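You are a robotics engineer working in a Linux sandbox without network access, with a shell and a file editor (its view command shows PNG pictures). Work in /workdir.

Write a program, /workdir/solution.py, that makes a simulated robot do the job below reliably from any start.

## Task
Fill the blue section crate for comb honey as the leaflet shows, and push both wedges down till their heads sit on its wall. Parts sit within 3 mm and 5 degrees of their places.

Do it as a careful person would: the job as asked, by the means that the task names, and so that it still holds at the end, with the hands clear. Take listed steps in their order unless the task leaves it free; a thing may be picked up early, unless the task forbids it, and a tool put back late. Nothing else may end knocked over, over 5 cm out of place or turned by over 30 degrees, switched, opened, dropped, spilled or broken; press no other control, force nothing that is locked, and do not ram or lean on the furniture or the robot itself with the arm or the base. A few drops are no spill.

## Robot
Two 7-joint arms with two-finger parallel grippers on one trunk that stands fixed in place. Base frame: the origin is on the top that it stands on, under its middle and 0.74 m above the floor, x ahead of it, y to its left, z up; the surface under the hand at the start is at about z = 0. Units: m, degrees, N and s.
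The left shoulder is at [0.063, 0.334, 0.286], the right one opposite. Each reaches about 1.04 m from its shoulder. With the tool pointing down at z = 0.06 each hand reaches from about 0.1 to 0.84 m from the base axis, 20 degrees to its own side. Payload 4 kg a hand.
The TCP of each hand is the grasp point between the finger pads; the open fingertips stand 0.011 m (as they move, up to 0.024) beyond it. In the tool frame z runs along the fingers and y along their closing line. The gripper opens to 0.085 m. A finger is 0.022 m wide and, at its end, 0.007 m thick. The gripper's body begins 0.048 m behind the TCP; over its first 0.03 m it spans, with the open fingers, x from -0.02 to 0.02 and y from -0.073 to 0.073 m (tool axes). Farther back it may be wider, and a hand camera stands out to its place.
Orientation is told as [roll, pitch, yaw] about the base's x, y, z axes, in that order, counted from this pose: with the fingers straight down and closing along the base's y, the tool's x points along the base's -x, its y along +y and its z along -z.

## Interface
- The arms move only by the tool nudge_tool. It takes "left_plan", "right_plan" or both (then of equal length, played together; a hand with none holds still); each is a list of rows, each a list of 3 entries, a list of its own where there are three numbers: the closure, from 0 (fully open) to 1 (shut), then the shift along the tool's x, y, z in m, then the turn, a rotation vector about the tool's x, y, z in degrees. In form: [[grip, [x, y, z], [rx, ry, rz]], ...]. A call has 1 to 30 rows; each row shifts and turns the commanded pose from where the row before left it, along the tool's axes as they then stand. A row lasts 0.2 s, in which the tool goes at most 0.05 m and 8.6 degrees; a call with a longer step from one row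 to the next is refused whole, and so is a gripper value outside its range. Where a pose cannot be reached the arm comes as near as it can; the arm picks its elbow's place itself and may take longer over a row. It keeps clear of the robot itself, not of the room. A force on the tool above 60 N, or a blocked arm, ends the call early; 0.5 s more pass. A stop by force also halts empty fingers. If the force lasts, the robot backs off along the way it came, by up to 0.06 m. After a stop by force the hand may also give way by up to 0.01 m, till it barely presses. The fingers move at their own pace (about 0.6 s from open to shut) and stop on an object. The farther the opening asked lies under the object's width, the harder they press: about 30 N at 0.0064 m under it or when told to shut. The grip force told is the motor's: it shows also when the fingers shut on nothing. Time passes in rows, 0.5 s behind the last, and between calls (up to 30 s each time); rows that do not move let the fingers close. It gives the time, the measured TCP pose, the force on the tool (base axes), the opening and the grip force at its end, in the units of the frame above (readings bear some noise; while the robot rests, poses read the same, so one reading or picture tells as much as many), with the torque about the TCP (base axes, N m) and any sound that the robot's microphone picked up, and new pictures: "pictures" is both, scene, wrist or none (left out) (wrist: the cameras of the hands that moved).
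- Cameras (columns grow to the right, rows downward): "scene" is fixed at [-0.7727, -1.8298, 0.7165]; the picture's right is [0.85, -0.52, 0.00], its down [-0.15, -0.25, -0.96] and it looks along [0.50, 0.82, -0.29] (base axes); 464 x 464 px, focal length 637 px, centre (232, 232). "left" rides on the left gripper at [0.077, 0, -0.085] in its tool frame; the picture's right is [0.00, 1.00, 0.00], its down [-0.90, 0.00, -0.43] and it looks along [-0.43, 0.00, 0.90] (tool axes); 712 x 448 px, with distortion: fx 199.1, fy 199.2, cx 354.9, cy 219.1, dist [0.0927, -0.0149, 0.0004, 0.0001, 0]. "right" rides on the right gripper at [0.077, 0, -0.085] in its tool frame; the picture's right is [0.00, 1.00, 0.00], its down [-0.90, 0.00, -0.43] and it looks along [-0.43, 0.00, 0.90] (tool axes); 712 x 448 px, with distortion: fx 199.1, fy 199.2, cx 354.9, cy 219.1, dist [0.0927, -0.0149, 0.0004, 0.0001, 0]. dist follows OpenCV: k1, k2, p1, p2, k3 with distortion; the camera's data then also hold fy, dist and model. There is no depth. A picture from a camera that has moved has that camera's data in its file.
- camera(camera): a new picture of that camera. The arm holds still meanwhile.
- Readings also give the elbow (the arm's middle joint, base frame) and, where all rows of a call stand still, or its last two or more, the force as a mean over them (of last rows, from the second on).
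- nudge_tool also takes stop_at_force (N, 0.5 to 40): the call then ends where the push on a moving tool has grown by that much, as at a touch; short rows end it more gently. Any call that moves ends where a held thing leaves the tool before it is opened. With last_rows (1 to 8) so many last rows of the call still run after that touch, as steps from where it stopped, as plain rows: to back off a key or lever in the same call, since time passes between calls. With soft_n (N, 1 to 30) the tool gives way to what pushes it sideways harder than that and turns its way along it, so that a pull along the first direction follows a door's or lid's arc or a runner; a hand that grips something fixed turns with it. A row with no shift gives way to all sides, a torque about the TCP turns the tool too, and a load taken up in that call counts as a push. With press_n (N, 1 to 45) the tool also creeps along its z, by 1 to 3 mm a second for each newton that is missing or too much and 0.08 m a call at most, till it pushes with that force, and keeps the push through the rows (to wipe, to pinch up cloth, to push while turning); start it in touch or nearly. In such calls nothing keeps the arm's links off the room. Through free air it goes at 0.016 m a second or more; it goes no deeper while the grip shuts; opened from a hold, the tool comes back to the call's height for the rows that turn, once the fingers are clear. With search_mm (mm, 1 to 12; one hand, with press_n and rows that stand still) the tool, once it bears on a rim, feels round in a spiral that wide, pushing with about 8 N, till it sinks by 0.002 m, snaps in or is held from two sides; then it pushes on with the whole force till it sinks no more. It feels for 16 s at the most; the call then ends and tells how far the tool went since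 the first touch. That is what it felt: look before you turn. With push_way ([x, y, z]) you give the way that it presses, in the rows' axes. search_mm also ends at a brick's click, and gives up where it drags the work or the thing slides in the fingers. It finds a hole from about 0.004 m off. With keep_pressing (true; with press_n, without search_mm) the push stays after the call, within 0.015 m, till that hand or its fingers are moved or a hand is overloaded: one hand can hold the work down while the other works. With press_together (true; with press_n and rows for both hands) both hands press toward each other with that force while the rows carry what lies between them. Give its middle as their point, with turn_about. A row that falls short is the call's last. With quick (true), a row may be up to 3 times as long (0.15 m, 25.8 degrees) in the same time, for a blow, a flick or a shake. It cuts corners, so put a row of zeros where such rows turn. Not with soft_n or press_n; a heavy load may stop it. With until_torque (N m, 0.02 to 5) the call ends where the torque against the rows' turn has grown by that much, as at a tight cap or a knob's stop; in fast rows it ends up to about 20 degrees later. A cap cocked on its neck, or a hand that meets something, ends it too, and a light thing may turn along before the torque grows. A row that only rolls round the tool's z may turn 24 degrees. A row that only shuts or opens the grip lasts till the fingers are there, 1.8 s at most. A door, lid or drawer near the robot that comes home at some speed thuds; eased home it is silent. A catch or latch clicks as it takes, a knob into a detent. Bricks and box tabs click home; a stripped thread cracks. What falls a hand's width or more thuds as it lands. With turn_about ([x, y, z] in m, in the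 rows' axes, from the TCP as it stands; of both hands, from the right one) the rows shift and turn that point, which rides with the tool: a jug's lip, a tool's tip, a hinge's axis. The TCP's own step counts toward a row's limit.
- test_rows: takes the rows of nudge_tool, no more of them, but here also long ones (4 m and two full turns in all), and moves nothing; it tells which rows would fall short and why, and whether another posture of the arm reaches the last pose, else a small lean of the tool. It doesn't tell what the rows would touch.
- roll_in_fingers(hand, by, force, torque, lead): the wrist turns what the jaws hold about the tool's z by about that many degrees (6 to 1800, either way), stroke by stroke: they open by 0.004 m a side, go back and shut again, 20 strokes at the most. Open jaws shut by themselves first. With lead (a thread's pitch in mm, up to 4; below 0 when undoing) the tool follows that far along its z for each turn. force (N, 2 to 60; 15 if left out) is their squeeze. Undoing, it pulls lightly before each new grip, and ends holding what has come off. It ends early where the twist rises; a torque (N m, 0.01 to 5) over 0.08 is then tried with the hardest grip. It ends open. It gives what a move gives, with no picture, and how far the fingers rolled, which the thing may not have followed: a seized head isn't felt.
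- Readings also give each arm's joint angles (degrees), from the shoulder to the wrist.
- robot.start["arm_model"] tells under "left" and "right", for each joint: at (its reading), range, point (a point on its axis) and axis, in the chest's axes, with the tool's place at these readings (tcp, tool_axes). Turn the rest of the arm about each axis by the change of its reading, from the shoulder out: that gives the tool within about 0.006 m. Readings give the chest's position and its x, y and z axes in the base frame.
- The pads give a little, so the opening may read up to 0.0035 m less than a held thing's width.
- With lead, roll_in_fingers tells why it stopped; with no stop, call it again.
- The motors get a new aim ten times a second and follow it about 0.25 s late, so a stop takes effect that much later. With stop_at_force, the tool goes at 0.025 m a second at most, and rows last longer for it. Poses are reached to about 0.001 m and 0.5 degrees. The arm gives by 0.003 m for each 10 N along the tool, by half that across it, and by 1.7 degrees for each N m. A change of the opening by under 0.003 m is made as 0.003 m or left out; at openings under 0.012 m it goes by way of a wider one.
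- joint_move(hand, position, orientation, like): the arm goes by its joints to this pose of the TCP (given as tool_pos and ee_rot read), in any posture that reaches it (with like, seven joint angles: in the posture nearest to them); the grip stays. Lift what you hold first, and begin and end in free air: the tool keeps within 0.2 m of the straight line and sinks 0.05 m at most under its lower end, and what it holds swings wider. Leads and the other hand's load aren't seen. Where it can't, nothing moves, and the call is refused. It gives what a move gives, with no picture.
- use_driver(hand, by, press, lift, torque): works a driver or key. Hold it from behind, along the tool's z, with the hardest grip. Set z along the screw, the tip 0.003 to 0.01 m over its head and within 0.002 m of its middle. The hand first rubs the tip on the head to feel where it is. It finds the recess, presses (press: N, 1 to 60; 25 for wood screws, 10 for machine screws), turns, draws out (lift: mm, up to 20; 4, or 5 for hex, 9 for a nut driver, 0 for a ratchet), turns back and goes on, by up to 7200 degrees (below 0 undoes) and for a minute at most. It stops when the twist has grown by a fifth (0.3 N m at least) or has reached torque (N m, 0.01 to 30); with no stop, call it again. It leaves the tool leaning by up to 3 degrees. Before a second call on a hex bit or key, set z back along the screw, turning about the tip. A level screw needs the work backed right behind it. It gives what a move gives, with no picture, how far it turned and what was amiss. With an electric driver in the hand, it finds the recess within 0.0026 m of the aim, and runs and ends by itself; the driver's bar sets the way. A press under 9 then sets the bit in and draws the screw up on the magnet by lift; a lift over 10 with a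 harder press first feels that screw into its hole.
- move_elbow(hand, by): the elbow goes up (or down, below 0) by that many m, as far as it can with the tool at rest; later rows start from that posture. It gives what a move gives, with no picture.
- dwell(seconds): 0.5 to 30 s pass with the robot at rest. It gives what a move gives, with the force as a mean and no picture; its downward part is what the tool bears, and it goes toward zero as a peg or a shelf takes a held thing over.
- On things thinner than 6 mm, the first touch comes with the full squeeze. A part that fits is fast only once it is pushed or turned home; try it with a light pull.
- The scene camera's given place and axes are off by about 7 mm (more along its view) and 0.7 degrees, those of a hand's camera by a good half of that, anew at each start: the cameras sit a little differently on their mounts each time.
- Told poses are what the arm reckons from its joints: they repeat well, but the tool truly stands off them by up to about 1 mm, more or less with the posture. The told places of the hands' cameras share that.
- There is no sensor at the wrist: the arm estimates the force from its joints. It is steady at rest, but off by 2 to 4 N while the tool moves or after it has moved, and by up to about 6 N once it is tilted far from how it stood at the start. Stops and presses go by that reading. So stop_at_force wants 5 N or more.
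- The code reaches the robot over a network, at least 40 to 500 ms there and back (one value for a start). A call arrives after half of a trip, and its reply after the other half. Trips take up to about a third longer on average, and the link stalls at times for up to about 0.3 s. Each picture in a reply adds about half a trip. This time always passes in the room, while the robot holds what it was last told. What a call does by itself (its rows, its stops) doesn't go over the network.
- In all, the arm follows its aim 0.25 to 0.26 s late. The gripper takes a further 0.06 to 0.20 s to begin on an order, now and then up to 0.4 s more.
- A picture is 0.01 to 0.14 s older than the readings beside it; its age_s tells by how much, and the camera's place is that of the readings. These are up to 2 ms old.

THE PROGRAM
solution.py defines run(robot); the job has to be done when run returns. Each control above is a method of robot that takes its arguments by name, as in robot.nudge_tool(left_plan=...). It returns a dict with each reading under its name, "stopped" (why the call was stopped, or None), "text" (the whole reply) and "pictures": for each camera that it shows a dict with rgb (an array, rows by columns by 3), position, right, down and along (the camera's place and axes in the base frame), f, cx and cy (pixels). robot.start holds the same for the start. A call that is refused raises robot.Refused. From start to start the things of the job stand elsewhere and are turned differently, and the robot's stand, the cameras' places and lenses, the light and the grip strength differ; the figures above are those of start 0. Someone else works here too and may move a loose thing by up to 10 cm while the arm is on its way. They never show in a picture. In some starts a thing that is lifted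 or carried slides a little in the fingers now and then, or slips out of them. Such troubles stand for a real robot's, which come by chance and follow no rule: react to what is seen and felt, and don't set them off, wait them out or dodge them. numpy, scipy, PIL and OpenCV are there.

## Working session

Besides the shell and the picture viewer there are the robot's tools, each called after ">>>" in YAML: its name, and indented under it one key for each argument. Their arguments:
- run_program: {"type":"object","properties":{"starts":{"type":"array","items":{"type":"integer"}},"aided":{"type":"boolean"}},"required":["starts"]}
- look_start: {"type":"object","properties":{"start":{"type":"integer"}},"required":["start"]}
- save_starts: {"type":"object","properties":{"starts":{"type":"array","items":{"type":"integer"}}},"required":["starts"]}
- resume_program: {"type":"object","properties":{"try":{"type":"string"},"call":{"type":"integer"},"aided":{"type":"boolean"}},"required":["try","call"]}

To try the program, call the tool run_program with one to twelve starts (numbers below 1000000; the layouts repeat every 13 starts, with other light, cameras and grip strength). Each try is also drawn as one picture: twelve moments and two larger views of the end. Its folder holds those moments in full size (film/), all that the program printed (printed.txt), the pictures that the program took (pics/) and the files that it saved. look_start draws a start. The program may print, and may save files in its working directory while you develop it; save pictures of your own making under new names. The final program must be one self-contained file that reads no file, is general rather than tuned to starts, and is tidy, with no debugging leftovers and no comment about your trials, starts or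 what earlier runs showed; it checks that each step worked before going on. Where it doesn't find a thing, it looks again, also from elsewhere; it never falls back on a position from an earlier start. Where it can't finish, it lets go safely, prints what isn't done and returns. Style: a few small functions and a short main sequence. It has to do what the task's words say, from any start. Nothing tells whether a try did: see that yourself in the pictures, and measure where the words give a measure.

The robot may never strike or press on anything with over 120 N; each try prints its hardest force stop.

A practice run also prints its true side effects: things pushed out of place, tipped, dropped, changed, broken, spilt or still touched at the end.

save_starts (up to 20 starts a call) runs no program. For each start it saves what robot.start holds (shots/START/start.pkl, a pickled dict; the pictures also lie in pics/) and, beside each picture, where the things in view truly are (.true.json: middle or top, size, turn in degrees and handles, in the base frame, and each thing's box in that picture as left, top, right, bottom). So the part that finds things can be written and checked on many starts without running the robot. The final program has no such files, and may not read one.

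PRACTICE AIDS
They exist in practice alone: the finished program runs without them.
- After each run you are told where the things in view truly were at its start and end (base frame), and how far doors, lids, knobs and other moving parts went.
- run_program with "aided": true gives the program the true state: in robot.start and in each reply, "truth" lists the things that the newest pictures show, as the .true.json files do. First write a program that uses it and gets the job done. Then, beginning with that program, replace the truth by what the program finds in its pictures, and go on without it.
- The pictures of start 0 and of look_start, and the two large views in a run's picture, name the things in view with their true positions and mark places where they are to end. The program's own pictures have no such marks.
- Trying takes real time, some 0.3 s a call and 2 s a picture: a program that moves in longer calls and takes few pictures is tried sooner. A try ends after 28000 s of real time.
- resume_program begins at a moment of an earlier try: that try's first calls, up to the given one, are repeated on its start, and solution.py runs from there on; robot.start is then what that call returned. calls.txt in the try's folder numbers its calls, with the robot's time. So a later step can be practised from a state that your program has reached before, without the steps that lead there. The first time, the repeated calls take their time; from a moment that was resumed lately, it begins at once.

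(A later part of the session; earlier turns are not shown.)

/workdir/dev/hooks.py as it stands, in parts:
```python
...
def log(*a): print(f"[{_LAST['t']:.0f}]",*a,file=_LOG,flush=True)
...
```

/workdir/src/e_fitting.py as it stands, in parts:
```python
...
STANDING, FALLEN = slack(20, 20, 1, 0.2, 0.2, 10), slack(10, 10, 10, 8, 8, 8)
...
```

>>> run_program:
  starts: [0,2,4,5,6,8,9,11]
  aided: true

```text
start 0: the program ran to its end; ended at 1635 s after 893 calls; force stops 0; side effects: none; picture: runs/018_start0/film.png
truly, at the start (base frame, m): section crate middle [0.216, -0.371, 0.038], turned 90.0 degrees; slotted separator middle [0.238, -0.698, 0.047], turned -80.0 degrees; honey section middle [0.01, -0.211, 0.054], turned -78.0 degrees; honey section middle [0.094, -0.151, 0.054], turned -90.0 degrees; honey section middle [0.192, -0.138, 0.054], turned -95.0 degrees; honey section middle [0.284, -0.156, 0.054], turned -74.0 degrees; follower board middle [0.287, -0.689, 0.078], turned -80.0 degrees; wedge middle [0.123, -0.543, 0.051], turned -93.0 degrees; wedge middle [0.118, -0.612, 0.051], turned -93.0 degrees; wedge rack middle [0.119, -0.577, 0.03], turned -93.0 degrees; board rack middle [0.263, -0.693, 0.021], turned -80.0 degrees; yellow fittings box lid flap middle [0.165, -1.015, 0.002], turned to 0.0 degrees (shut 90.0, open 0.0); yellow fittings box left lid wing middle [0.064, -1.102, 0.002], turned to 0.0 degrees (shut 90.0, open 0.0); yellow fittings box lid middle [0.165, -1.105, 0.002], turned to 0.0 degrees (shut 90.0, open 0.0)
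truly, at the end (base frame, m): section crate middle [0.22, -0.373, 0.038], turned 92.0 degrees; slotted separator middle [0.209, -0.373, 0.051], turned -88.0 degrees; honey section middle [0.184, -0.429, 0.059], turned 92.0 degrees; honey section middle [0.181, -0.319, 0.059], turned -88.0 degrees; honey section middle [0.233, -0.318, 0.059], turned -88.0 degrees; honey section middle [0.236, -0.426, 0.059], turned -88.0 degrees; follower board middle [0.265, -0.372, 0.073], turned -88.0 degrees; wedge middle [0.133, -0.494, 0.019], turned 111.0 degrees; wedge middle [0.185, -0.662, 0.012], turned -21.0 degrees; wedge rack middle [0.118, -0.577, 0.03], turned -94.0 degrees; cracked disc middle [0.065, 0.675, 0.009], turned -130.0 degrees; board rack middle [0.263, -0.693, 0.021], turned -80.0 degrees
truly, parts that move: yellow fittings box lid flap turns from 90 (shut) to 0 (open) degrees: 0 at the start, 0 to 0 on the way, 0 at the end; yellow fittings box left lid wing turns from 90 (shut) to 0 (open) degrees: 0 at the start, 0 to 0 on the way, 0 at the end; yellow fittings box lid turns from 90 (shut) to 0 (open) degrees: 0 at the start, 0 to 0 on the way, 0 at the end; yellow fittings box right lid wing turns from 90 (shut) to 0 (open) degrees: 0 at the start, 0 to 0 on the way, 0 at the end
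Trouble: the separator slipped out
Trouble: the section slipped out
Trouble: no free way for the left arm
Trouble: the follower slipped out
Trouble: the wedge slipped out
Trouble: lost sight of the wedge in the hand
Trouble: no arm can bring a wedge in
Trouble: no arm can bring a wedge in
skip a wedge
Trouble: no arm can bring a wedge in
Trouble: no arm can bring a wedge in
skip a wedge

start 2: the program ran to its end; ended at 1278 s after 590 calls; force stops 0; side effects: none; picture: runs/018_start2/film.png
truly, at the start (base frame, m): section crate middle [0.215, 0.462, 0.038], turned 91.0 degrees; slotted separator middle [0.178, 0.804, 0.047], turned 86.0 degrees; honey section middle [0.344, 0.485, 0.054], turned -107.0 degrees; honey section middle [0.35, 0.272, 0.054], turned -47.0 degrees; honey section middle [0.196, 0.231, 0.054], turned 89.0 degrees; honey section middle [0.054, 0.167, 0.054], turned -30.0 degrees; follower board middle [0.128, 0.807, 0.078], turned 86.0 degrees; wedge middle [0.366, 0.649, 0.051], turned 86.0 degrees; wedge middle [0.371, 0.718, 0.051], turned 86.0 degrees; wedge rack middle [0.371, 0.683, 0.03], turned 86.0 degrees; scrap tray middle [0.275, -0.105, 0.015], turned 90.0 degrees
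truly, at the end (base frame, m): section crate middle [0.214, 0.462, 0.038], turned 90.0 degrees; slotted separator middle [0.203, 0.462, 0.051], turned 90.0 degrees; honey section middle [0.259, 0.078, 0.024], turned -175.0 degrees; honey section middle [0.177, 0.517, 0.059], turned 90.0 degrees; honey section middle [0.229, 0.408, 0.059], turned 90.0 degrees; honey section middle [0.178, 0.408, 0.059], turned 90.0 degrees; follower board middle [0.258, 0.462, 0.073], turned 90.0 degrees; wedge middle [0.274, 0.398, 0.064], turned 90.0 degrees; wedge middle [0.274, 0.528, 0.064], turned 90.0 degrees; wedge rack middle [0.371, 0.685, 0.03], turned 86.0 degrees; board rack middle [0.153, 0.805, 0.021], turned 86.0 degrees; section crate leaflet middle [-0.068, 0.608, 0.133], turned 96.0 degrees
truly, parts that move: yellow fittings box lid flap turns from 90 (shut) to 0 (open) degrees: 0 at the start, 0 to 0 on the way, 0 at the end; yellow fittings box right lid wing turns from 90 (shut) to 0 (open) degrees: 0 at the start, 0 to 0 on the way, 0 at the end; yellow fittings box lid turns from 90 (shut) to 0 (open) degrees: 0 at the start, 0 to 0 on the way, 0 at the end; yellow fittings box left lid wing turns from 90 (shut) to 0 (open) degrees: 0 at the start, 0 to 0 on the way, 0 at the end; yellow fittings box back wall turns from 90 (shut) to 0 (open) degrees: -0 at the start, -0 to -0 on the way, -0 at the end
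Trouble: the section slipped out
Trouble: the section slipped out
skip a section of the front row
Trouble: the follower slipped out
Trouble: the wedge slipped out
end, skipped 1

start 4: the program ran to its end; ended at 1919 s after 979 calls; force stops 0; side effects: sc separator on the floor; picture: runs/018_start4/film.png
truly, at the start (base frame, m): section crate middle [0.207, -0.338, 0.038], turned 93.0 degrees; slotted separator middle [0.18, -0.062, 0.047], turned 71.0 degrees; honey section middle [0.372, -0.55, 0.054], turned 75.0 degrees; honey section middle [0.362, -0.285, 0.054], turned -43.0 degrees; honey section middle [0.21, -0.562, 0.054], turned 3.0 degrees; honey section middle [0.067, -0.468, 0.054], turned 73.0 degrees; follower board middle [0.132, -0.046, 0.078], turned 71.0 degrees; wedge middle [0.319, -0.106, 0.051], turned 58.0 degrees; wedge middle [0.355, -0.046, 0.051], turned 58.0 degrees; wedge rack middle [0.339, -0.077, 0.03], turned 58.0 degrees; board rack middle [0.156, -0.054, 0.021], turned 71.0 degrees
truly, at the end (base frame, m): section crate middle [0.177, -0.282, 0.038], turned 97.0 degrees; slotted separator middle [0.553, 0.139, -0.738], turned -123.0 degrees; honey section middle [0.372, -0.55, 0.054], turned 75.0 degrees; honey section middle [0.183, -0.226, 0.059], turned -82.0 degrees; honey section middle [0.211, -0.564, 0.054], turned 3.0 degrees; honey section middle [0.197, -0.335, 0.059], turned 98.0 degrees; follower board middle [0.22, -0.276, 0.073], turned 98.0 degrees; wedge middle [0.344, -0.054, 0.068], turned 125.0 degrees; wedge middle [0.244, -0.338, 0.064], turned 97.0 degrees; wedge rack middle [0.338, -0.077, 0.03], turned 58.0 degrees; board rack middle [0.156, -0.054, 0.021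], turned 71.0 degrees; section crate leaflet middle [-0.109, -0.33, 0.133], turned 88.0 degrees
truly, parts that move: yellow fittings box left back ear turns from 90 (shut) to 0 (open) degrees: 0 at the start, 0 to 0 on the way, 0 at the end; yellow fittings box left lid wing turns from 90 (shut) to 0 (open) degrees: 0 at the start, 0 to 0 on the way, 0 at the end; yellow fittings box left side turns from 90 (shut) to 0 (open) degrees: 0 at the start, 0 to 0 on the way, 0 at the end; yellow fittings box back wall turns from 90 (shut) to 0 (open) degrees: -0 at the start, -0 to -0 on the way, -0 at the end; yellow fittings box lid turns from 90 (shut) to 0 (open) degrees: 0 at the start, 0 to 0 on the way, 0 at the end; yellow fittings box right side turns from 90 (shut) to 0 (open) degrees: 0 at the start, 0 to 0 on the way, 0 at the end; yellow fittings box front wall turns from 90 (shut) to 0 (open) degrees: -0 at the start, -0 to -0 on the way, -0 at the end; yellow fittings box inner wall turns from 90 (shut) to 0 (open) degrees: 0 at the start, 0 to 0 on the way, 0 at the end
Trouble: did not fall
Trouble: lost sight of the separator in the hand
Trouble: can't find the separator
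Trouble: can't find the separator
skip the separator
Trouble: no room for the right arm
Trouble: no room for the right arm
skip a section of the back row
Trouble: no room for the right arm
Trouble: no room for the right arm
skip a section of the back row
Trouble: the wedge slipped out

start 5: the program ran to its end; ended at 1264 s after 712 calls; force stops 0; side effects: sc follower on the floor; picture: runs/018_start5/film.png
truly, at the start (base frame, m): section crate middle [0.587, 0.178, 0.038], turned 44.0 degrees; slotted separator middle [0.628, 0.498, 0.047], turned 59.0 degrees; honey section middle [0.418, -0.05, 0.054], turned 71.0 degrees; honey section middle [0.351, 0.063, 0.054], turned -137.0 degrees; honey section middle [0.385, 0.25, 0.054], turned 70.0 degrees; honey section middle [0.508, 0.347, 0.054], turned 131.0 degrees; follower board middle [0.585, 0.523, 0.078], turned 59.0 degrees; wedge middle [0.635, 0.372, 0.051], turned 30.0 degrees; wedge middle [0.696, 0.408, 0.051], turned 30.0 degrees; section crate leaflet middle [0.332, 0.579, 0.133], turned 47.0 degrees; board rack middle [0.606, 0.51, 0.021], turned 59.0 degrees; wedge rack middle [0.667, 0.388, 0.03], turned 30.0 degrees
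truly, at the end (base frame, m): section crate middle [0.588, 0.18, 0.038], turned 44.0 degrees; slotted separator middle [0.581, 0.187, 0.051], turned 44.0 degrees; honey section middle [0.638, 0.208, 0.059], turned 137.0 degrees; honey section middle [0.602, 0.244, 0.059], turned -136.0 degrees; honey section middle [0.524, 0.168, 0.059], turned 44.0 degrees; honey section middle [0.561, 0.13, 0.059], turned 44.0 degrees; follower board middle [0.766, 0.124, -0.735], turned 5.0 degrees; wedge middle [0.562, 0.312, 0.01], turned -98.0 degrees; wedge middle [0.675, 0.183, 0.064], turned 44.0 degrees; section crate leaflet middle [0.332, 0.579, 0.133], turned 47.0 degrees; cracked disc middle [-0.17, -0.573, 0.009], turned 5.0 degrees; board rack middle [0.606, 0.51, 0.021], turned 59.0 degrees
truly, parts that move: yellow fittings box lid flap turns from 90 (shut) to 0 (open) degrees: 0 at the start, 0 to 0 on the way, 0 at the end; yellow fittings box lid turns from 90 (shut) to 0 (open) degrees: 0 at the start, 0 to 0 on the way, 0 at the end
Trouble: the section slipped out
Trouble: the follower slipped out
Trouble: can't find the follower
Trouble: can't find the follower
skip the follower
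Trouble: the wedge slipped out
Trouble: no arm can bring a wedge in
Trouble: no arm can bring a wedge in
skip a wedge
end, skipped 2

start 6: the program ran to its end; ended at 2146 s after 1075 calls; force stops 0; side effects: none; picture: runs/018_start6/film.png
truly, at the start (base frame, m): section crate middle [0.267, 0.078, 0.038], turned 112.0 degrees; slotted separator middle [0.261, -0.186, 0.047], turned -105.0 degrees; honey section middle [0.087, 0.209, 0.054], turned 35.0 degrees; honey section middle [0.062, 0.108, 0.054], turned -170.0 degrees; honey section middle [0.191, 0.349, 0.054], turned -53.0 degrees; honey section middle [0.323, 0.332, 0.054], turned -155.0 degrees; follower board middle [0.309, -0.199, 0.078], turned -105.0 degrees; wedge middle [0.105, 0.013, 0.051], turned -96.0 degrees; wedge middle [0.099, -0.057, 0.051], turned -96.0 degrees; section crate leaflet middle [0.52, 0.054, 0.133], turned -89.0 degrees; board rack middle [0.285, -0.193, 0.021], turned -105.0 degrees; wedge rack middle [0.1, -0.022, 0.03], turned -96.0 degrees
truly, at the end (base frame, m): section crate middle [0.274, 0.136, 0.038], turned 136.0 degrees; slotted separator middle [0.267, 0.128, 0.051], turned -44.0 degrees; honey section middle [0.288, 0.072, 0.059], turned -44.0 degrees; honey section middle [0.21, 0.147, 0.059], turned 136.0 degrees; honey section middle [0.246, 0.184, 0.059], turned -44.0 degrees; honey section middle [0.324, 0.109, 0.059], turned 136.0 degrees; wedge middle [0.362, 0.134, 0.078], turned 136.0 degrees; yellow fittings box left lid wing middle [0.064, -0.602, 0.002], turned to 0.0 degrees (shut 90.0, open 0.0); yellow fittings box left back ear middle [0.054, -0.702, 0.002], turned to 0.0 degrees (shut 90.0, open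 0.0); scrap tray middle [0.124, 0.704, 0.015], turned -90.0 degrees; yellow fittings box lid middle [0.165, -0.605, 0.002], turned to 0.0 degrees (shut 90.0, open 0.0); yellow fittings box back wall middle [0.165, -0.701, 0.002], turned to -0.0 degrees (shut 90.0, open 0.0); yellow fittings box lid flap middle [0.165, -0.515, 0.002], turned to 0.0 degrees (shut 90.0, open 0.0); yellow fittings box left side middle [0.054, -0.802, 0.002], turned to 0.0 degrees (shut 90.0, open 0.0); yellow fittings box middle [0.165, -0.802, 0.002], turned 0.0 degrees; yellow fittings box right lid wing middle [0.265, -0.603, 0.002], turned to 0.0 degrees (shut 90.0, open 0.0)
truly, parts that move: yellow fittings box right lid wing turns from 90 (shut) to 0 (open) degrees: 0 at the start, 0 to 0 on the way, 0 at the end; yellow fittings box lid flap turns from 90 (shut) to 0 (open) degrees: 0 at the start, 0 to 0 on the way, 0 at the end; yellow fittings box lid turns from 90 (shut) to 0 (open) degrees: 0 at the start, 0 to 0 on the way, 0 at the end; yellow fittings box left lid wing turns from 90 (shut) to 0 (open) degrees: 0 at the start, 0 to 0 on the way, 0 at the end; yellow fittings box left back ear turns from 90 (shut) to 0 (open) degrees: 0 at the start, 0 to 0 on the way, 0 at the end; yellow fittings box back wall turns from 90 (shut) to 0 (open) degrees: -0 at the start, -0 to -0 on the way, -0 at the end; yellow fittings box left side turns from 90 (shut) to 0 (open) degrees: 0 at the start, 0 to 0 on the way, 0 at the end; yellow fittings box right back ear turns from 90 (shut) to 0 (open) degrees: 0 at the start, 0 to 0 on the way, 0 at the end
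Trouble: the separator slipped out
Trouble: the section slipped out
Trouble: the wedge slipped out
Trouble: the grip missed the wedge
Trouble: the crate isn't where it was
Trouble: no arm can press a wedge
Trouble: no arm can press a wedge
Trouble: no arm can press a wedge
Trouble: no arm can press a wedge
Trouble: no arm can press a wedge
Trouble: no arm can press a wedge
Trouble: no arm can press a wedge

start 8: the program ran to its end; ended at 1233 s after 667 calls; force stops 0; side effects: none; picture: runs/018_start8/film.png
truly, at the start (base frame, m): section crate middle [0.167, 0.547, 0.038], turned 86.0 degrees; slotted separator middle [0.137, 0.801, 0.047], turned 90.0 degrees; honey section middle [0.326, 0.46, 0.054], turned -67.0 degrees; honey section middle [0.255, 0.283, 0.054], turned 81.0 degrees; honey section middle [0.013, 0.204, 0.054], turned 90.0 degrees; honey section middle [0.009, 0.49, 0.054], turned 91.0 degrees; follower board middle [0.087, 0.801, 0.078], turned 90.0 degrees; wedge middle [0.339, 0.685, 0.051], turned 90.0 degrees; wedge middle [0.34, 0.755, 0.051], turned 90.0 degrees; board rack middle [0.112, 0.801, 0.021], turned 90.0 degrees; wedge rack middle [0.341, 0.72, 0.03], turned 90.0 degrees; scrap tray middle [0.225, -0.055, 0.015], turned 90.0 degrees; section crate leaflet middle [-0.159, 0.593, 0.133], turned 88.0 degrees
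truly, at the end (base frame, m): section crate middle [0.168, 0.547, 0.038], turned 85.0 degrees; slotted separator middle [0.157, 0.549, 0.051], turned 85.0 degrees; honey section middle [0.187, 0.6, 0.059], turned -95.0 degrees; honey section middle [0.126, 0.497, 0.059], turned -95.0 degrees; honey section middle [0.135, 0.605, 0.059], turned -95.0 degrees; honey section middle [0.003, 0.512, 0.024], turned 99.0 degrees; follower board middle [0.208, 0.812, 0.108], turned -96.0 degrees; wedge middle [0.085, 0.959, 0.01], turned -103.0 degrees; wedge middle [0.231, 0.607, 0.064], turned 85.0 degrees; section crate leaflet middle [-0.159, 0.593, 0.133], turned 88.0 degrees; new disc middle [0.155, -0.525, 0.009], turned 160.0 degrees; board rack middle [0.112, 0.801, 0.021], turned 90.0 degrees; cracked disc middle [0.285, -0.525, 0.009], turned 50.0 degrees; wedge rack middle [0.341, 0.72, 0.03], turned 89.0 degrees
truly, parts that move: yellow fittings box lid flap turns from 90 (shut) to 0 (open) degrees: 0 at the start, 0 to 0 on the way, 0 at the end; yellow fittings box lid turns from 90 (shut) to 0 (open) degrees: 0 at the start, 0 to 0 on the way, 0 at the end; yellow fittings box left lid wing turns from 90 (shut) to 0 (open) degrees: 0 at the start, 0 to 0 on the way, 0 at the end; yellow fittings box right lid wing turns from 90 (shut) to 0 (open) degrees: 0 at the start, 0 to 0 on the way, 0 at the end
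Trouble: the section slipped out
Trouble: no arm can bring a section of the front row in
Trouble: no arm can bring a section of the front row in
skip a section of the front row
Trouble: the follower slipped out
Trouble: no arm can bring the follower in
Trouble: no arm can bring the follower in
skip the follower
Trouble: the wedge slipped out
Trouble: the wedge slipped out
skip a wedge
end, skipped 3

start 9: the program ran to its end; ended at 1429 s after 725 calls; force stops 0; side effects: none; picture: runs/018_start9/film.png
truly, at the start (base frame, m): section crate middle [0.248, -0.282, 0.038], turned -173.0 degrees; slotted separator middle [0.168, -0.041, 0.047], turned 87.0 degrees; honey section middle [0.363, -0.463, 0.054], turned 96.0 degrees; honey section middle [0.069, -0.461, 0.054], turned 45.0 degrees; honey section middle [0.269, -0.461, 0.054], turned 69.0 degrees; honey section middle [0.083, -0.575, 0.054], turned 160.0 degrees; follower board middle [0.118, -0.038, 0.078], turned 87.0 degrees; wedge middle [0.282, -0.138, 0.051], turned 100.0 degrees; wedge middle [0.27, -0.069, 0.051], turned 100.0 degrees; wedge rack middle [0.278, -0.104, 0.03], turned 100.0 degrees
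truly, at the end (base frame, m): section crate middle [0.251, -0.28, 0.038], turned -174.0 degrees; slotted separator middle [0.252, -0.291, 0.051], turned 6.0 degrees; honey section middle [0.304, -0.26, 0.059], turned -174.0 degrees; honey section middle [0.196, -0.271, 0.059], turned -174.0 degrees; honey section middle [0.2, -0.323, 0.059], turned -174.0 degrees; honey section middle [0.309, -0.311, 0.059], turned -174.0 degrees; follower board middle [0.246, -0.236, 0.073], turned -174.0 degrees; wedge middle [0.309, -0.214, 0.064], turned -174.0 degrees; wedge middle [0.217, -0.038, 0.012], turned -177.0 degrees; section crate leaflet middle [-0.115, -0.384, 0.133], turned 85.0 degrees
truly, parts that move: yellow fittings box right side turns from 90 (shut) to 0 (open) degrees: 0 at the start, 0 to 0 on the way, 0 at the end; yellow fittings box right front ear turns from 90 (shut) to 0 (open) degrees: -0 at the start, -0 to -0 on the way, -0 at the end; yellow fittings box right back ear turns from 90 (shut) to 0 (open) degrees: 0 at the start, 0 to 0 on the way, 0 at the end; yellow fittings box front wall turns from 90 (shut) to 0 (open) degrees: -0 at the start, -0 to -0 on the way, -0 at the end; yellow fittings box left lid wing turns from 90 (shut) to 0 (open) degrees: 0 at the start, 0 to 0 on the way, 0 at the end; yellow fittings box left back ear turns from 90 (shut) to 0 (open) degrees: 0 at the start, 0 to 0 on the way, 0 at the end; yellow fittings box lid turns from 90 (shut) to 0 (open) degrees: 0 at the start, 0 to 0 on the way, 0 at the end; yellow fittings box back wall turns from 90 (shut) to 0 (open) degrees: -0 at the start, -0 to -0 on the way, -0 at the end
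Trouble: the section slipped out
Trouble: the follower slipped out
Trouble: the wedge slipped out
Trouble: the hand met something at the wedge
Trouble: the wedge slipped out
Trouble: no arm can bring a wedge in
Trouble: no arm can bring a wedge in
skip a wedge
end, skipped 1

start 11: the program ran to its end; ended at 2117 s after 994 calls; force stops 0; side effects: sc section on the floor; picture: runs/018_start11/film.png
truly, at the start (base frame, m): section crate middle [0.223, 0.246, 0.038], turned 87.0 degrees; slotted separator middle [0.238, 0.569, 0.047], turned 105.0 degrees; honey section middle [0.396, 0.171, 0.054], turned 99.0 degrees; honey section middle [0.229, 0.026, 0.054], turned 105.0 degrees; honey section middle [0.389, 0.331, 0.054], turned 22.0 degrees; honey section middle [0.077, 0.192, 0.054], turned -54.0 degrees; follower board middle [0.19, 0.556, 0.078], turned 105.0 degrees; wedge middle [0.344, 0.434, 0.051], turned 89.0 degrees; wedge middle [0.345, 0.504, 0.051], turned 89.0 degrees; wedge rack middle [0.347, 0.469, 0.03], turned 89.0 degrees; board rack middle [0.214, 0.563, 0.021], turned 105.0 degrees
truly, at the end (base frame, m): section crate middle [0.219, 0.247, 0.038], turned 86.0 degrees; slotted separator middle [0.265, 0.427, 0.087], turned 43.0 degrees; honey section middle [0.398, 0.167, 0.054], turned 97.0 degrees; honey section middle [0.232, 0.027, 0.054], turned 103.0 degrees; honey section middle [0.992, -0.054, -0.716], turned -128.0 degrees; honey section middle [0.22, 0.257, 0.029], turned -92.0 degrees; follower board middle [0.189, 0.556, 0.078], turned 105.0 degrees; wedge middle [0.345, 0.504, 0.051], turned 89.0 degrees; scrap tray middle [0.275, -0.305, 0.015], turned 90.0 degrees
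truly, parts that move: yellow fittings box lid flap turns from 90 (shut) to 0 (open) degrees: 0 at the start, 0 to 0 on the way, 0 at the end
Trouble: the separator slipped out
Trouble: can't find the separator and the wedge
Trouble: can't find the separator
Trouble: can't find the separator
skip the separator
Trouble: the section slipped out
Trouble: the section doesn't go in
Trouble: the crate isn't where it was
Trouble: the crate isn't where it was
skip a section of the back row
Trouble: the crate isn't where it was
Trouble: the crate isn't where it was
skip a section of the back row
```

```bash
cd /workdir && cat > dev/story.sh <<'E'
for r in "$@"; do echo "== $r"; grep -E 'PLAN|STOP|TROUBLE|SWING|UNSEATED|DROP|FALLEN|SKIP' runs/$r/log.txt | sed -E 's/PLAN (a|the) //; s/section of the //; s/ grasp \[[^]]*\] z/ z/; s/ x \[.*//; s/STOP (left|right) stopped[^:]*: (.{22}).*/STOP(\2)/; s/ +/ /g; s/\[ /[/g; s/ \]/]/g' | uniq -f1 | cut -c1-130; done
E
bash dev/story.sh 018_start0 018_start2 018_start9
```

```text
== 018_start0
[71] separator [0. 0.011 0.013] w3 right effort 8.7 part [0.238 -0.698 0.009] z [0.342 0. -0.94]
[105] STOP(the held thing left th)
[105] TROUBLE the separator slipped out
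[207] FALLEN separator v26 [0.207 -0.376 0.073] up [-0.372 -0.013 0.928] low -0.0020
[207] separator [0. 0.011 0.013] w3 right effort 9.6 part [0.208 -0.389 0.038] z [0.5 0. -0.866]
[272] back row [-0.054 0.037 0.005] w48 right effort 13.4 part [0.01 -0.211 -0.001] z [-0.342 0. -0.94]
[375] back row [0.054 0.037 0.005] w48 left effort 9.8 part [0.094 -0.151 -0.] z [-0.342 0. -0.94]
[444] front row [-0.054 -0.015 0.005] w48 right effort 5.2 part [0.283 -0.156 -0.001] z [0. 0. -1.]
[486] DROP section [0.307 -0.315 0.171]
[489] TROUBLE the section slipped out
[595] FALLEN section v89 [0.366 -0.298 0.057] up [0.001 0.534 0.846] low -0.0012
[595] front row [0.054 -0.015 0.005] w48 left effort 3.7 part [0.191 -0.138 -0.] z [-0.174 0. -0.985]
[670] stop [0.333 -0.199 0.001] w3 left effort 9.9 part [0.337 -0.296 0.012] z [-0. -0.643 -0.766]
[749] front row [-0.054 -0.015 0.005] w48 right effort 4.6 part [0.413 -0.038 0.] z [0. 0. -1.]
[749] TROUBLE no free way for the left arm
[763] TROUBLE the left arm stopped short: None
[837] front row [-0.054 -0.015 0.005] w48 right effort 4.6 part [0.413 -0.039 -0.] z [0. 0. -1.]
[913] follower [0. -0.044 0.005] w10 right effort 5.4 part [0.288 -0.689 0.009] z [0.174 0. -0.985]
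[944] DROP follower [0.308 -0.625 0.198]
[947] TROUBLE the follower slipped out
[1010] follower [0. -0.044 0.005] w10 right effort 4.8 part [0.311 -0.617 -0.] z [0.174 0. -0.985]
[1084] wedge [0.065 -0.06 0.023] w20 right effort 10.1 part [0.122 -0.542 0.01] z [-0.342 0. -0.94]
[1122] DROP wedge [0.144 -0.559 0.165]
[1125] TROUBLE the wedge slipped out
[1202] FALLEN wedge v186 [0.133 -0.494 0.018] up [0.985 0. -0.175] low -0.0007
[1202] wedge [-0.065 -0.06 0.023] w24 right effort 3.9 part [0.118 -0.612 0.01] z [0. 0. -1.]
[1278] TROUBLE lost sight of the wedge in the hand
[1339] STOP(the force on the tool )
[1440] FALLEN wedge v217 [0.185 -0.662 0.011] up [-1. -0.011 -0.004] low -0.0009
[1440] TROUBLE no arm can bring a wedge in
[1517] SKIP a wedge
[1570] TROUBLE no arm can bring a wedge in
[1635] SKIP a wedge
== 018_start2
[87] separator [0. 0.011 0.013] w3 left effort 5.6 part [0.178 0.804 0.011] z [-0.174 0. -0.985]
[178] back row [-0.054 0.037 0.005] w48 left effort 8.8 part [0.055 0.167 0.] z [0.5 0. -0.866]
[294] back row [0.054 0.037 0.005] w48 left effort 3.4 part [0.344 0.485 0.] z [-0.174 0. -0.985]
[344] DROP section [0.302 0.504 0.184]
[348] TROUBLE the section slipped out
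[454] FALLEN section v58 [0.393 0.484 0.023] up [-0. 1. 0.002] low -0.0008
[454] back row [0.054 0.037 0.005] w48 left effort 4.5 part [0.351 0.272 -0.001] z [0.174 0. -0.985]
[556] front row [-0.054 -0.015 0.005] w48 right effort 5.7 part [0.196 0.231 -0.] z [0.5 0. -0.866]
[642] stop [-0.389 -0.133 0.108] w3 left effort 10.6 part [0.392 0.43 0.023] z [-0. -0.766 0.643]
[704] STOP(the held thing left th)
[704] TROUBLE the section slipped out
[712] SKIP a front row
[787] follower [0. -0.044 0.005] w10 left effort 2.5 part [0.126 0.808 0.01] z [-0.174 0. -0.985]
[813] DROP follower [0.22 0.706 0.205]
[816] TROUBLE the follower slipped out
[886] follower [0. -0.044 0.005] w10 left effort 2.3 part [0.22 0.697 0.] z [-0.174 0. -0.985]
[972] wedge [-0.065 -0.06 0.023] w24 left effort 2.3 part [0.365 0.649 0.01] z [0. 0.174 -0.985]
[1060] wedge [0.065 -0.06 0.023] w24 left effort 0.3 part [0.37 0.719 0.01] z [0. 0. -1.]
[1096] DROP wedge [0.304 0.568 0.167]
[1099] TROUBLE the wedge slipped out
[1198] FALLEN wedge v159 [0.295 0.566 0.041] up [-0.002 -0.149 0.989] low -0.0001
[1198] wedge [0.065 -0.06 0.023] w24 left effort 2.4 part [0.301 0.566 0.] z [0. 0.174 -0.985]
== 018_start9
[77] separator [0. 0.011 0.013] w3 left effort 3.2 part [0.168 -0.041 0.011] z [0. 0. -1.]
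[151] back row [0.054 0.037 0.005] w48 right effort 6.5 part [0.269 -0.461 0.] z [0.5 0. -0.866]
[232] back row [-0.054 0.037 0.005] w48 right effort 3.8 part [0.082 -0.575 0.] z [0.174 0. -0.985]
[315] front row [-0.054 -0.015 0.005] w48 right effort 3.9 part [0.363 -0.462 0.] z [0.174 0. -0.985]
[356] DROP section [0.346 -0.313 0.197]
[359] TROUBLE the section slipped out
[467] FALLEN section v76 [0.343 -0.309 0.167] up [0.001 0.001 1.] low 0.1126
[467] front row [-0.054 -0.015 0.005] w48 right effort 3.7 part [0.343 -0.309 0.113] z [-0.174 0. -0.985]
[541] front row [0.054 -0.015 0.005] w48 right effort 11.0 part [0.069 -0.461 -0.] z [0.342 0. -0.94]
[623] follower [0. -0.044 0.005] w10 left effort 2.2 part [0.118 -0.038 0.01] z [0. 0. -1.]
[654] DROP follower [0.137 -0.078 0.195]
[657] TROUBLE the follower slipped out
[724] follower [0. -0.044 0.005] w56 left effort 9.9 part [0.153 -0.071 0.013] z [0. 0.5 -0.866]
[793] wedge [0.065 -0.06 0.023] w24 left effort 3.4 part [0.281 -0.138 0.01] z [0. 0.342 -0.94]
[838] STOP(the held thing left th)
[838] TROUBLE the wedge slipped out
[953] FALLEN wedge v150 [0.213 -0.201 0.041] up [0.005 -0.154 0.988] low -0.0001
[953] wedge [-0.065 -0.06 0.023] w24 left effort 2.8 part [0.212 -0.195 0.] z [0. 0.174 -0.985]
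[977] STOP(the force on the tool )
[977] TROUBLE the hand met something at the wedge
[1050] wedge [-0.065 -0.06 0.023] w24 left effort 5.2 part [0.212 -0.195 0.] z [0. 0.643 -0.766]
[1109] wedge [0.065 -0.06 0.023] w24 left effort 3.4 part [0.27 -0.07 0.01] z [0. 0.342 -0.94]
[1138] DROP wedge [0.262 -0.099 0.168]
[1141] TROUBLE the wedge slipped out
[1255] FALLEN wedge v188 [0.217 -0.038 0.012] up [1. -0.009 0.004] low 0.0001
[1255] TROUBLE no arm can bring a wedge in
[1374] SKIP a wedge
```

```bash
cd /workdir && ls && ls dev src runs && wc -l src/*.py
```

```text
dev
old
pics
runs
shots
solution.py
src
src_before_recovery
start0
truth.py
dev:
base0.py
bench0_009_start0.pkl
bench0_014_start13.pkl
bench10_010_start10.pkl
bench10_014_start23.pkl
bench11_010_start11.pkl
bench11_014_start24.pkl
bench12_010_start12.pkl
bench1_009_start1.pkl
bench1_014_start14.pkl
bench2_009_start2.pkl
bench2_014_start15.pkl
bench3_010_start3.pkl
bench3_014_start16.pkl
bench4_010_start4.pkl
bench4_014_start17.pkl
bench5_009_start5.pkl
bench5_014_start18.pkl
bench6_010_start6.pkl
bench6_014_start19.pkl
bench7_010_start20.pkl
bench8_010_start8.pkl
bench8_014_start21.pkl
bench9_010_start9.pkl
bench9_014_start22.pkl
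brief.sh
build.py
cases.pkl
collect.py
crate_fit.py
dims.py
droplist.py
drops.py
ed.py
fake.py
fallen0.pkl
fallen1.pkl
feas.py
held.py
hooks.py
kin0.py
kin1.py
lay.py
lib.py
mast.py
mont.py
moves.py
rect.py
show.py
slides.py
slips.py
story.sh
t_cand.py
t_col.py
t_fall.py
t_fall2.py
t_fall3.py
t_find.py
t_hand.py
t_load.py
t_pads.py
t_plan.py
t_post.py
t_post2.py
t_post3.py
t_start.py
t_start2.py
t_ver.py
t_wall.py
zoom.py

runs:
002_start1
003_start12
005_start5
006_start5
007_start3
009_start0
009_start1
009_start2
009_start5
010_start10
010_start11
010_start12
010_start20
010_start3
010_start4
010_start6
010_start8
010_start9
011_start2
011_start5
011_start9
012_start12
012_start2
012_start5
012_start9
013_start0
013_start1
013_start12
013_start2
013_start5
013_start9
014_start13
014_start14
014_start15
014_start16
014_start17
014_start18
014_start19
014_start21
014_start22
014_start23
014_start24
014_start33
016_start0
016_start12
016_start14
016_start17
016_start18
016_start19
016_start21
016_start22
016_start25
016_start29
016_start33
016_start40
017_start10
017_start11
017_start13
017_start2
017_start4
017_start5
017_start6
017_start8
017_start9
018_start0
018_start11
018_start2
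018_start4
018_start5
018_start6
018_start8
018_start9

src:
a_geometry.py
b_parts.py
c_arms.py
d_pictures.py
e_fitting.py
ea_finding.py
f_robot.py
g_planning.py
h_job.py
  148 src/a_geometry.py
   97 src/b_parts.py
  135 src/c_arms.py
  155 src/d_pictures.py
  149 src/e_fitting.py
  136 src/ea_finding.py
  315 src/f_robot.py
  222 src/g_planning.py
  297 src/h_job.py
 1654 total
```

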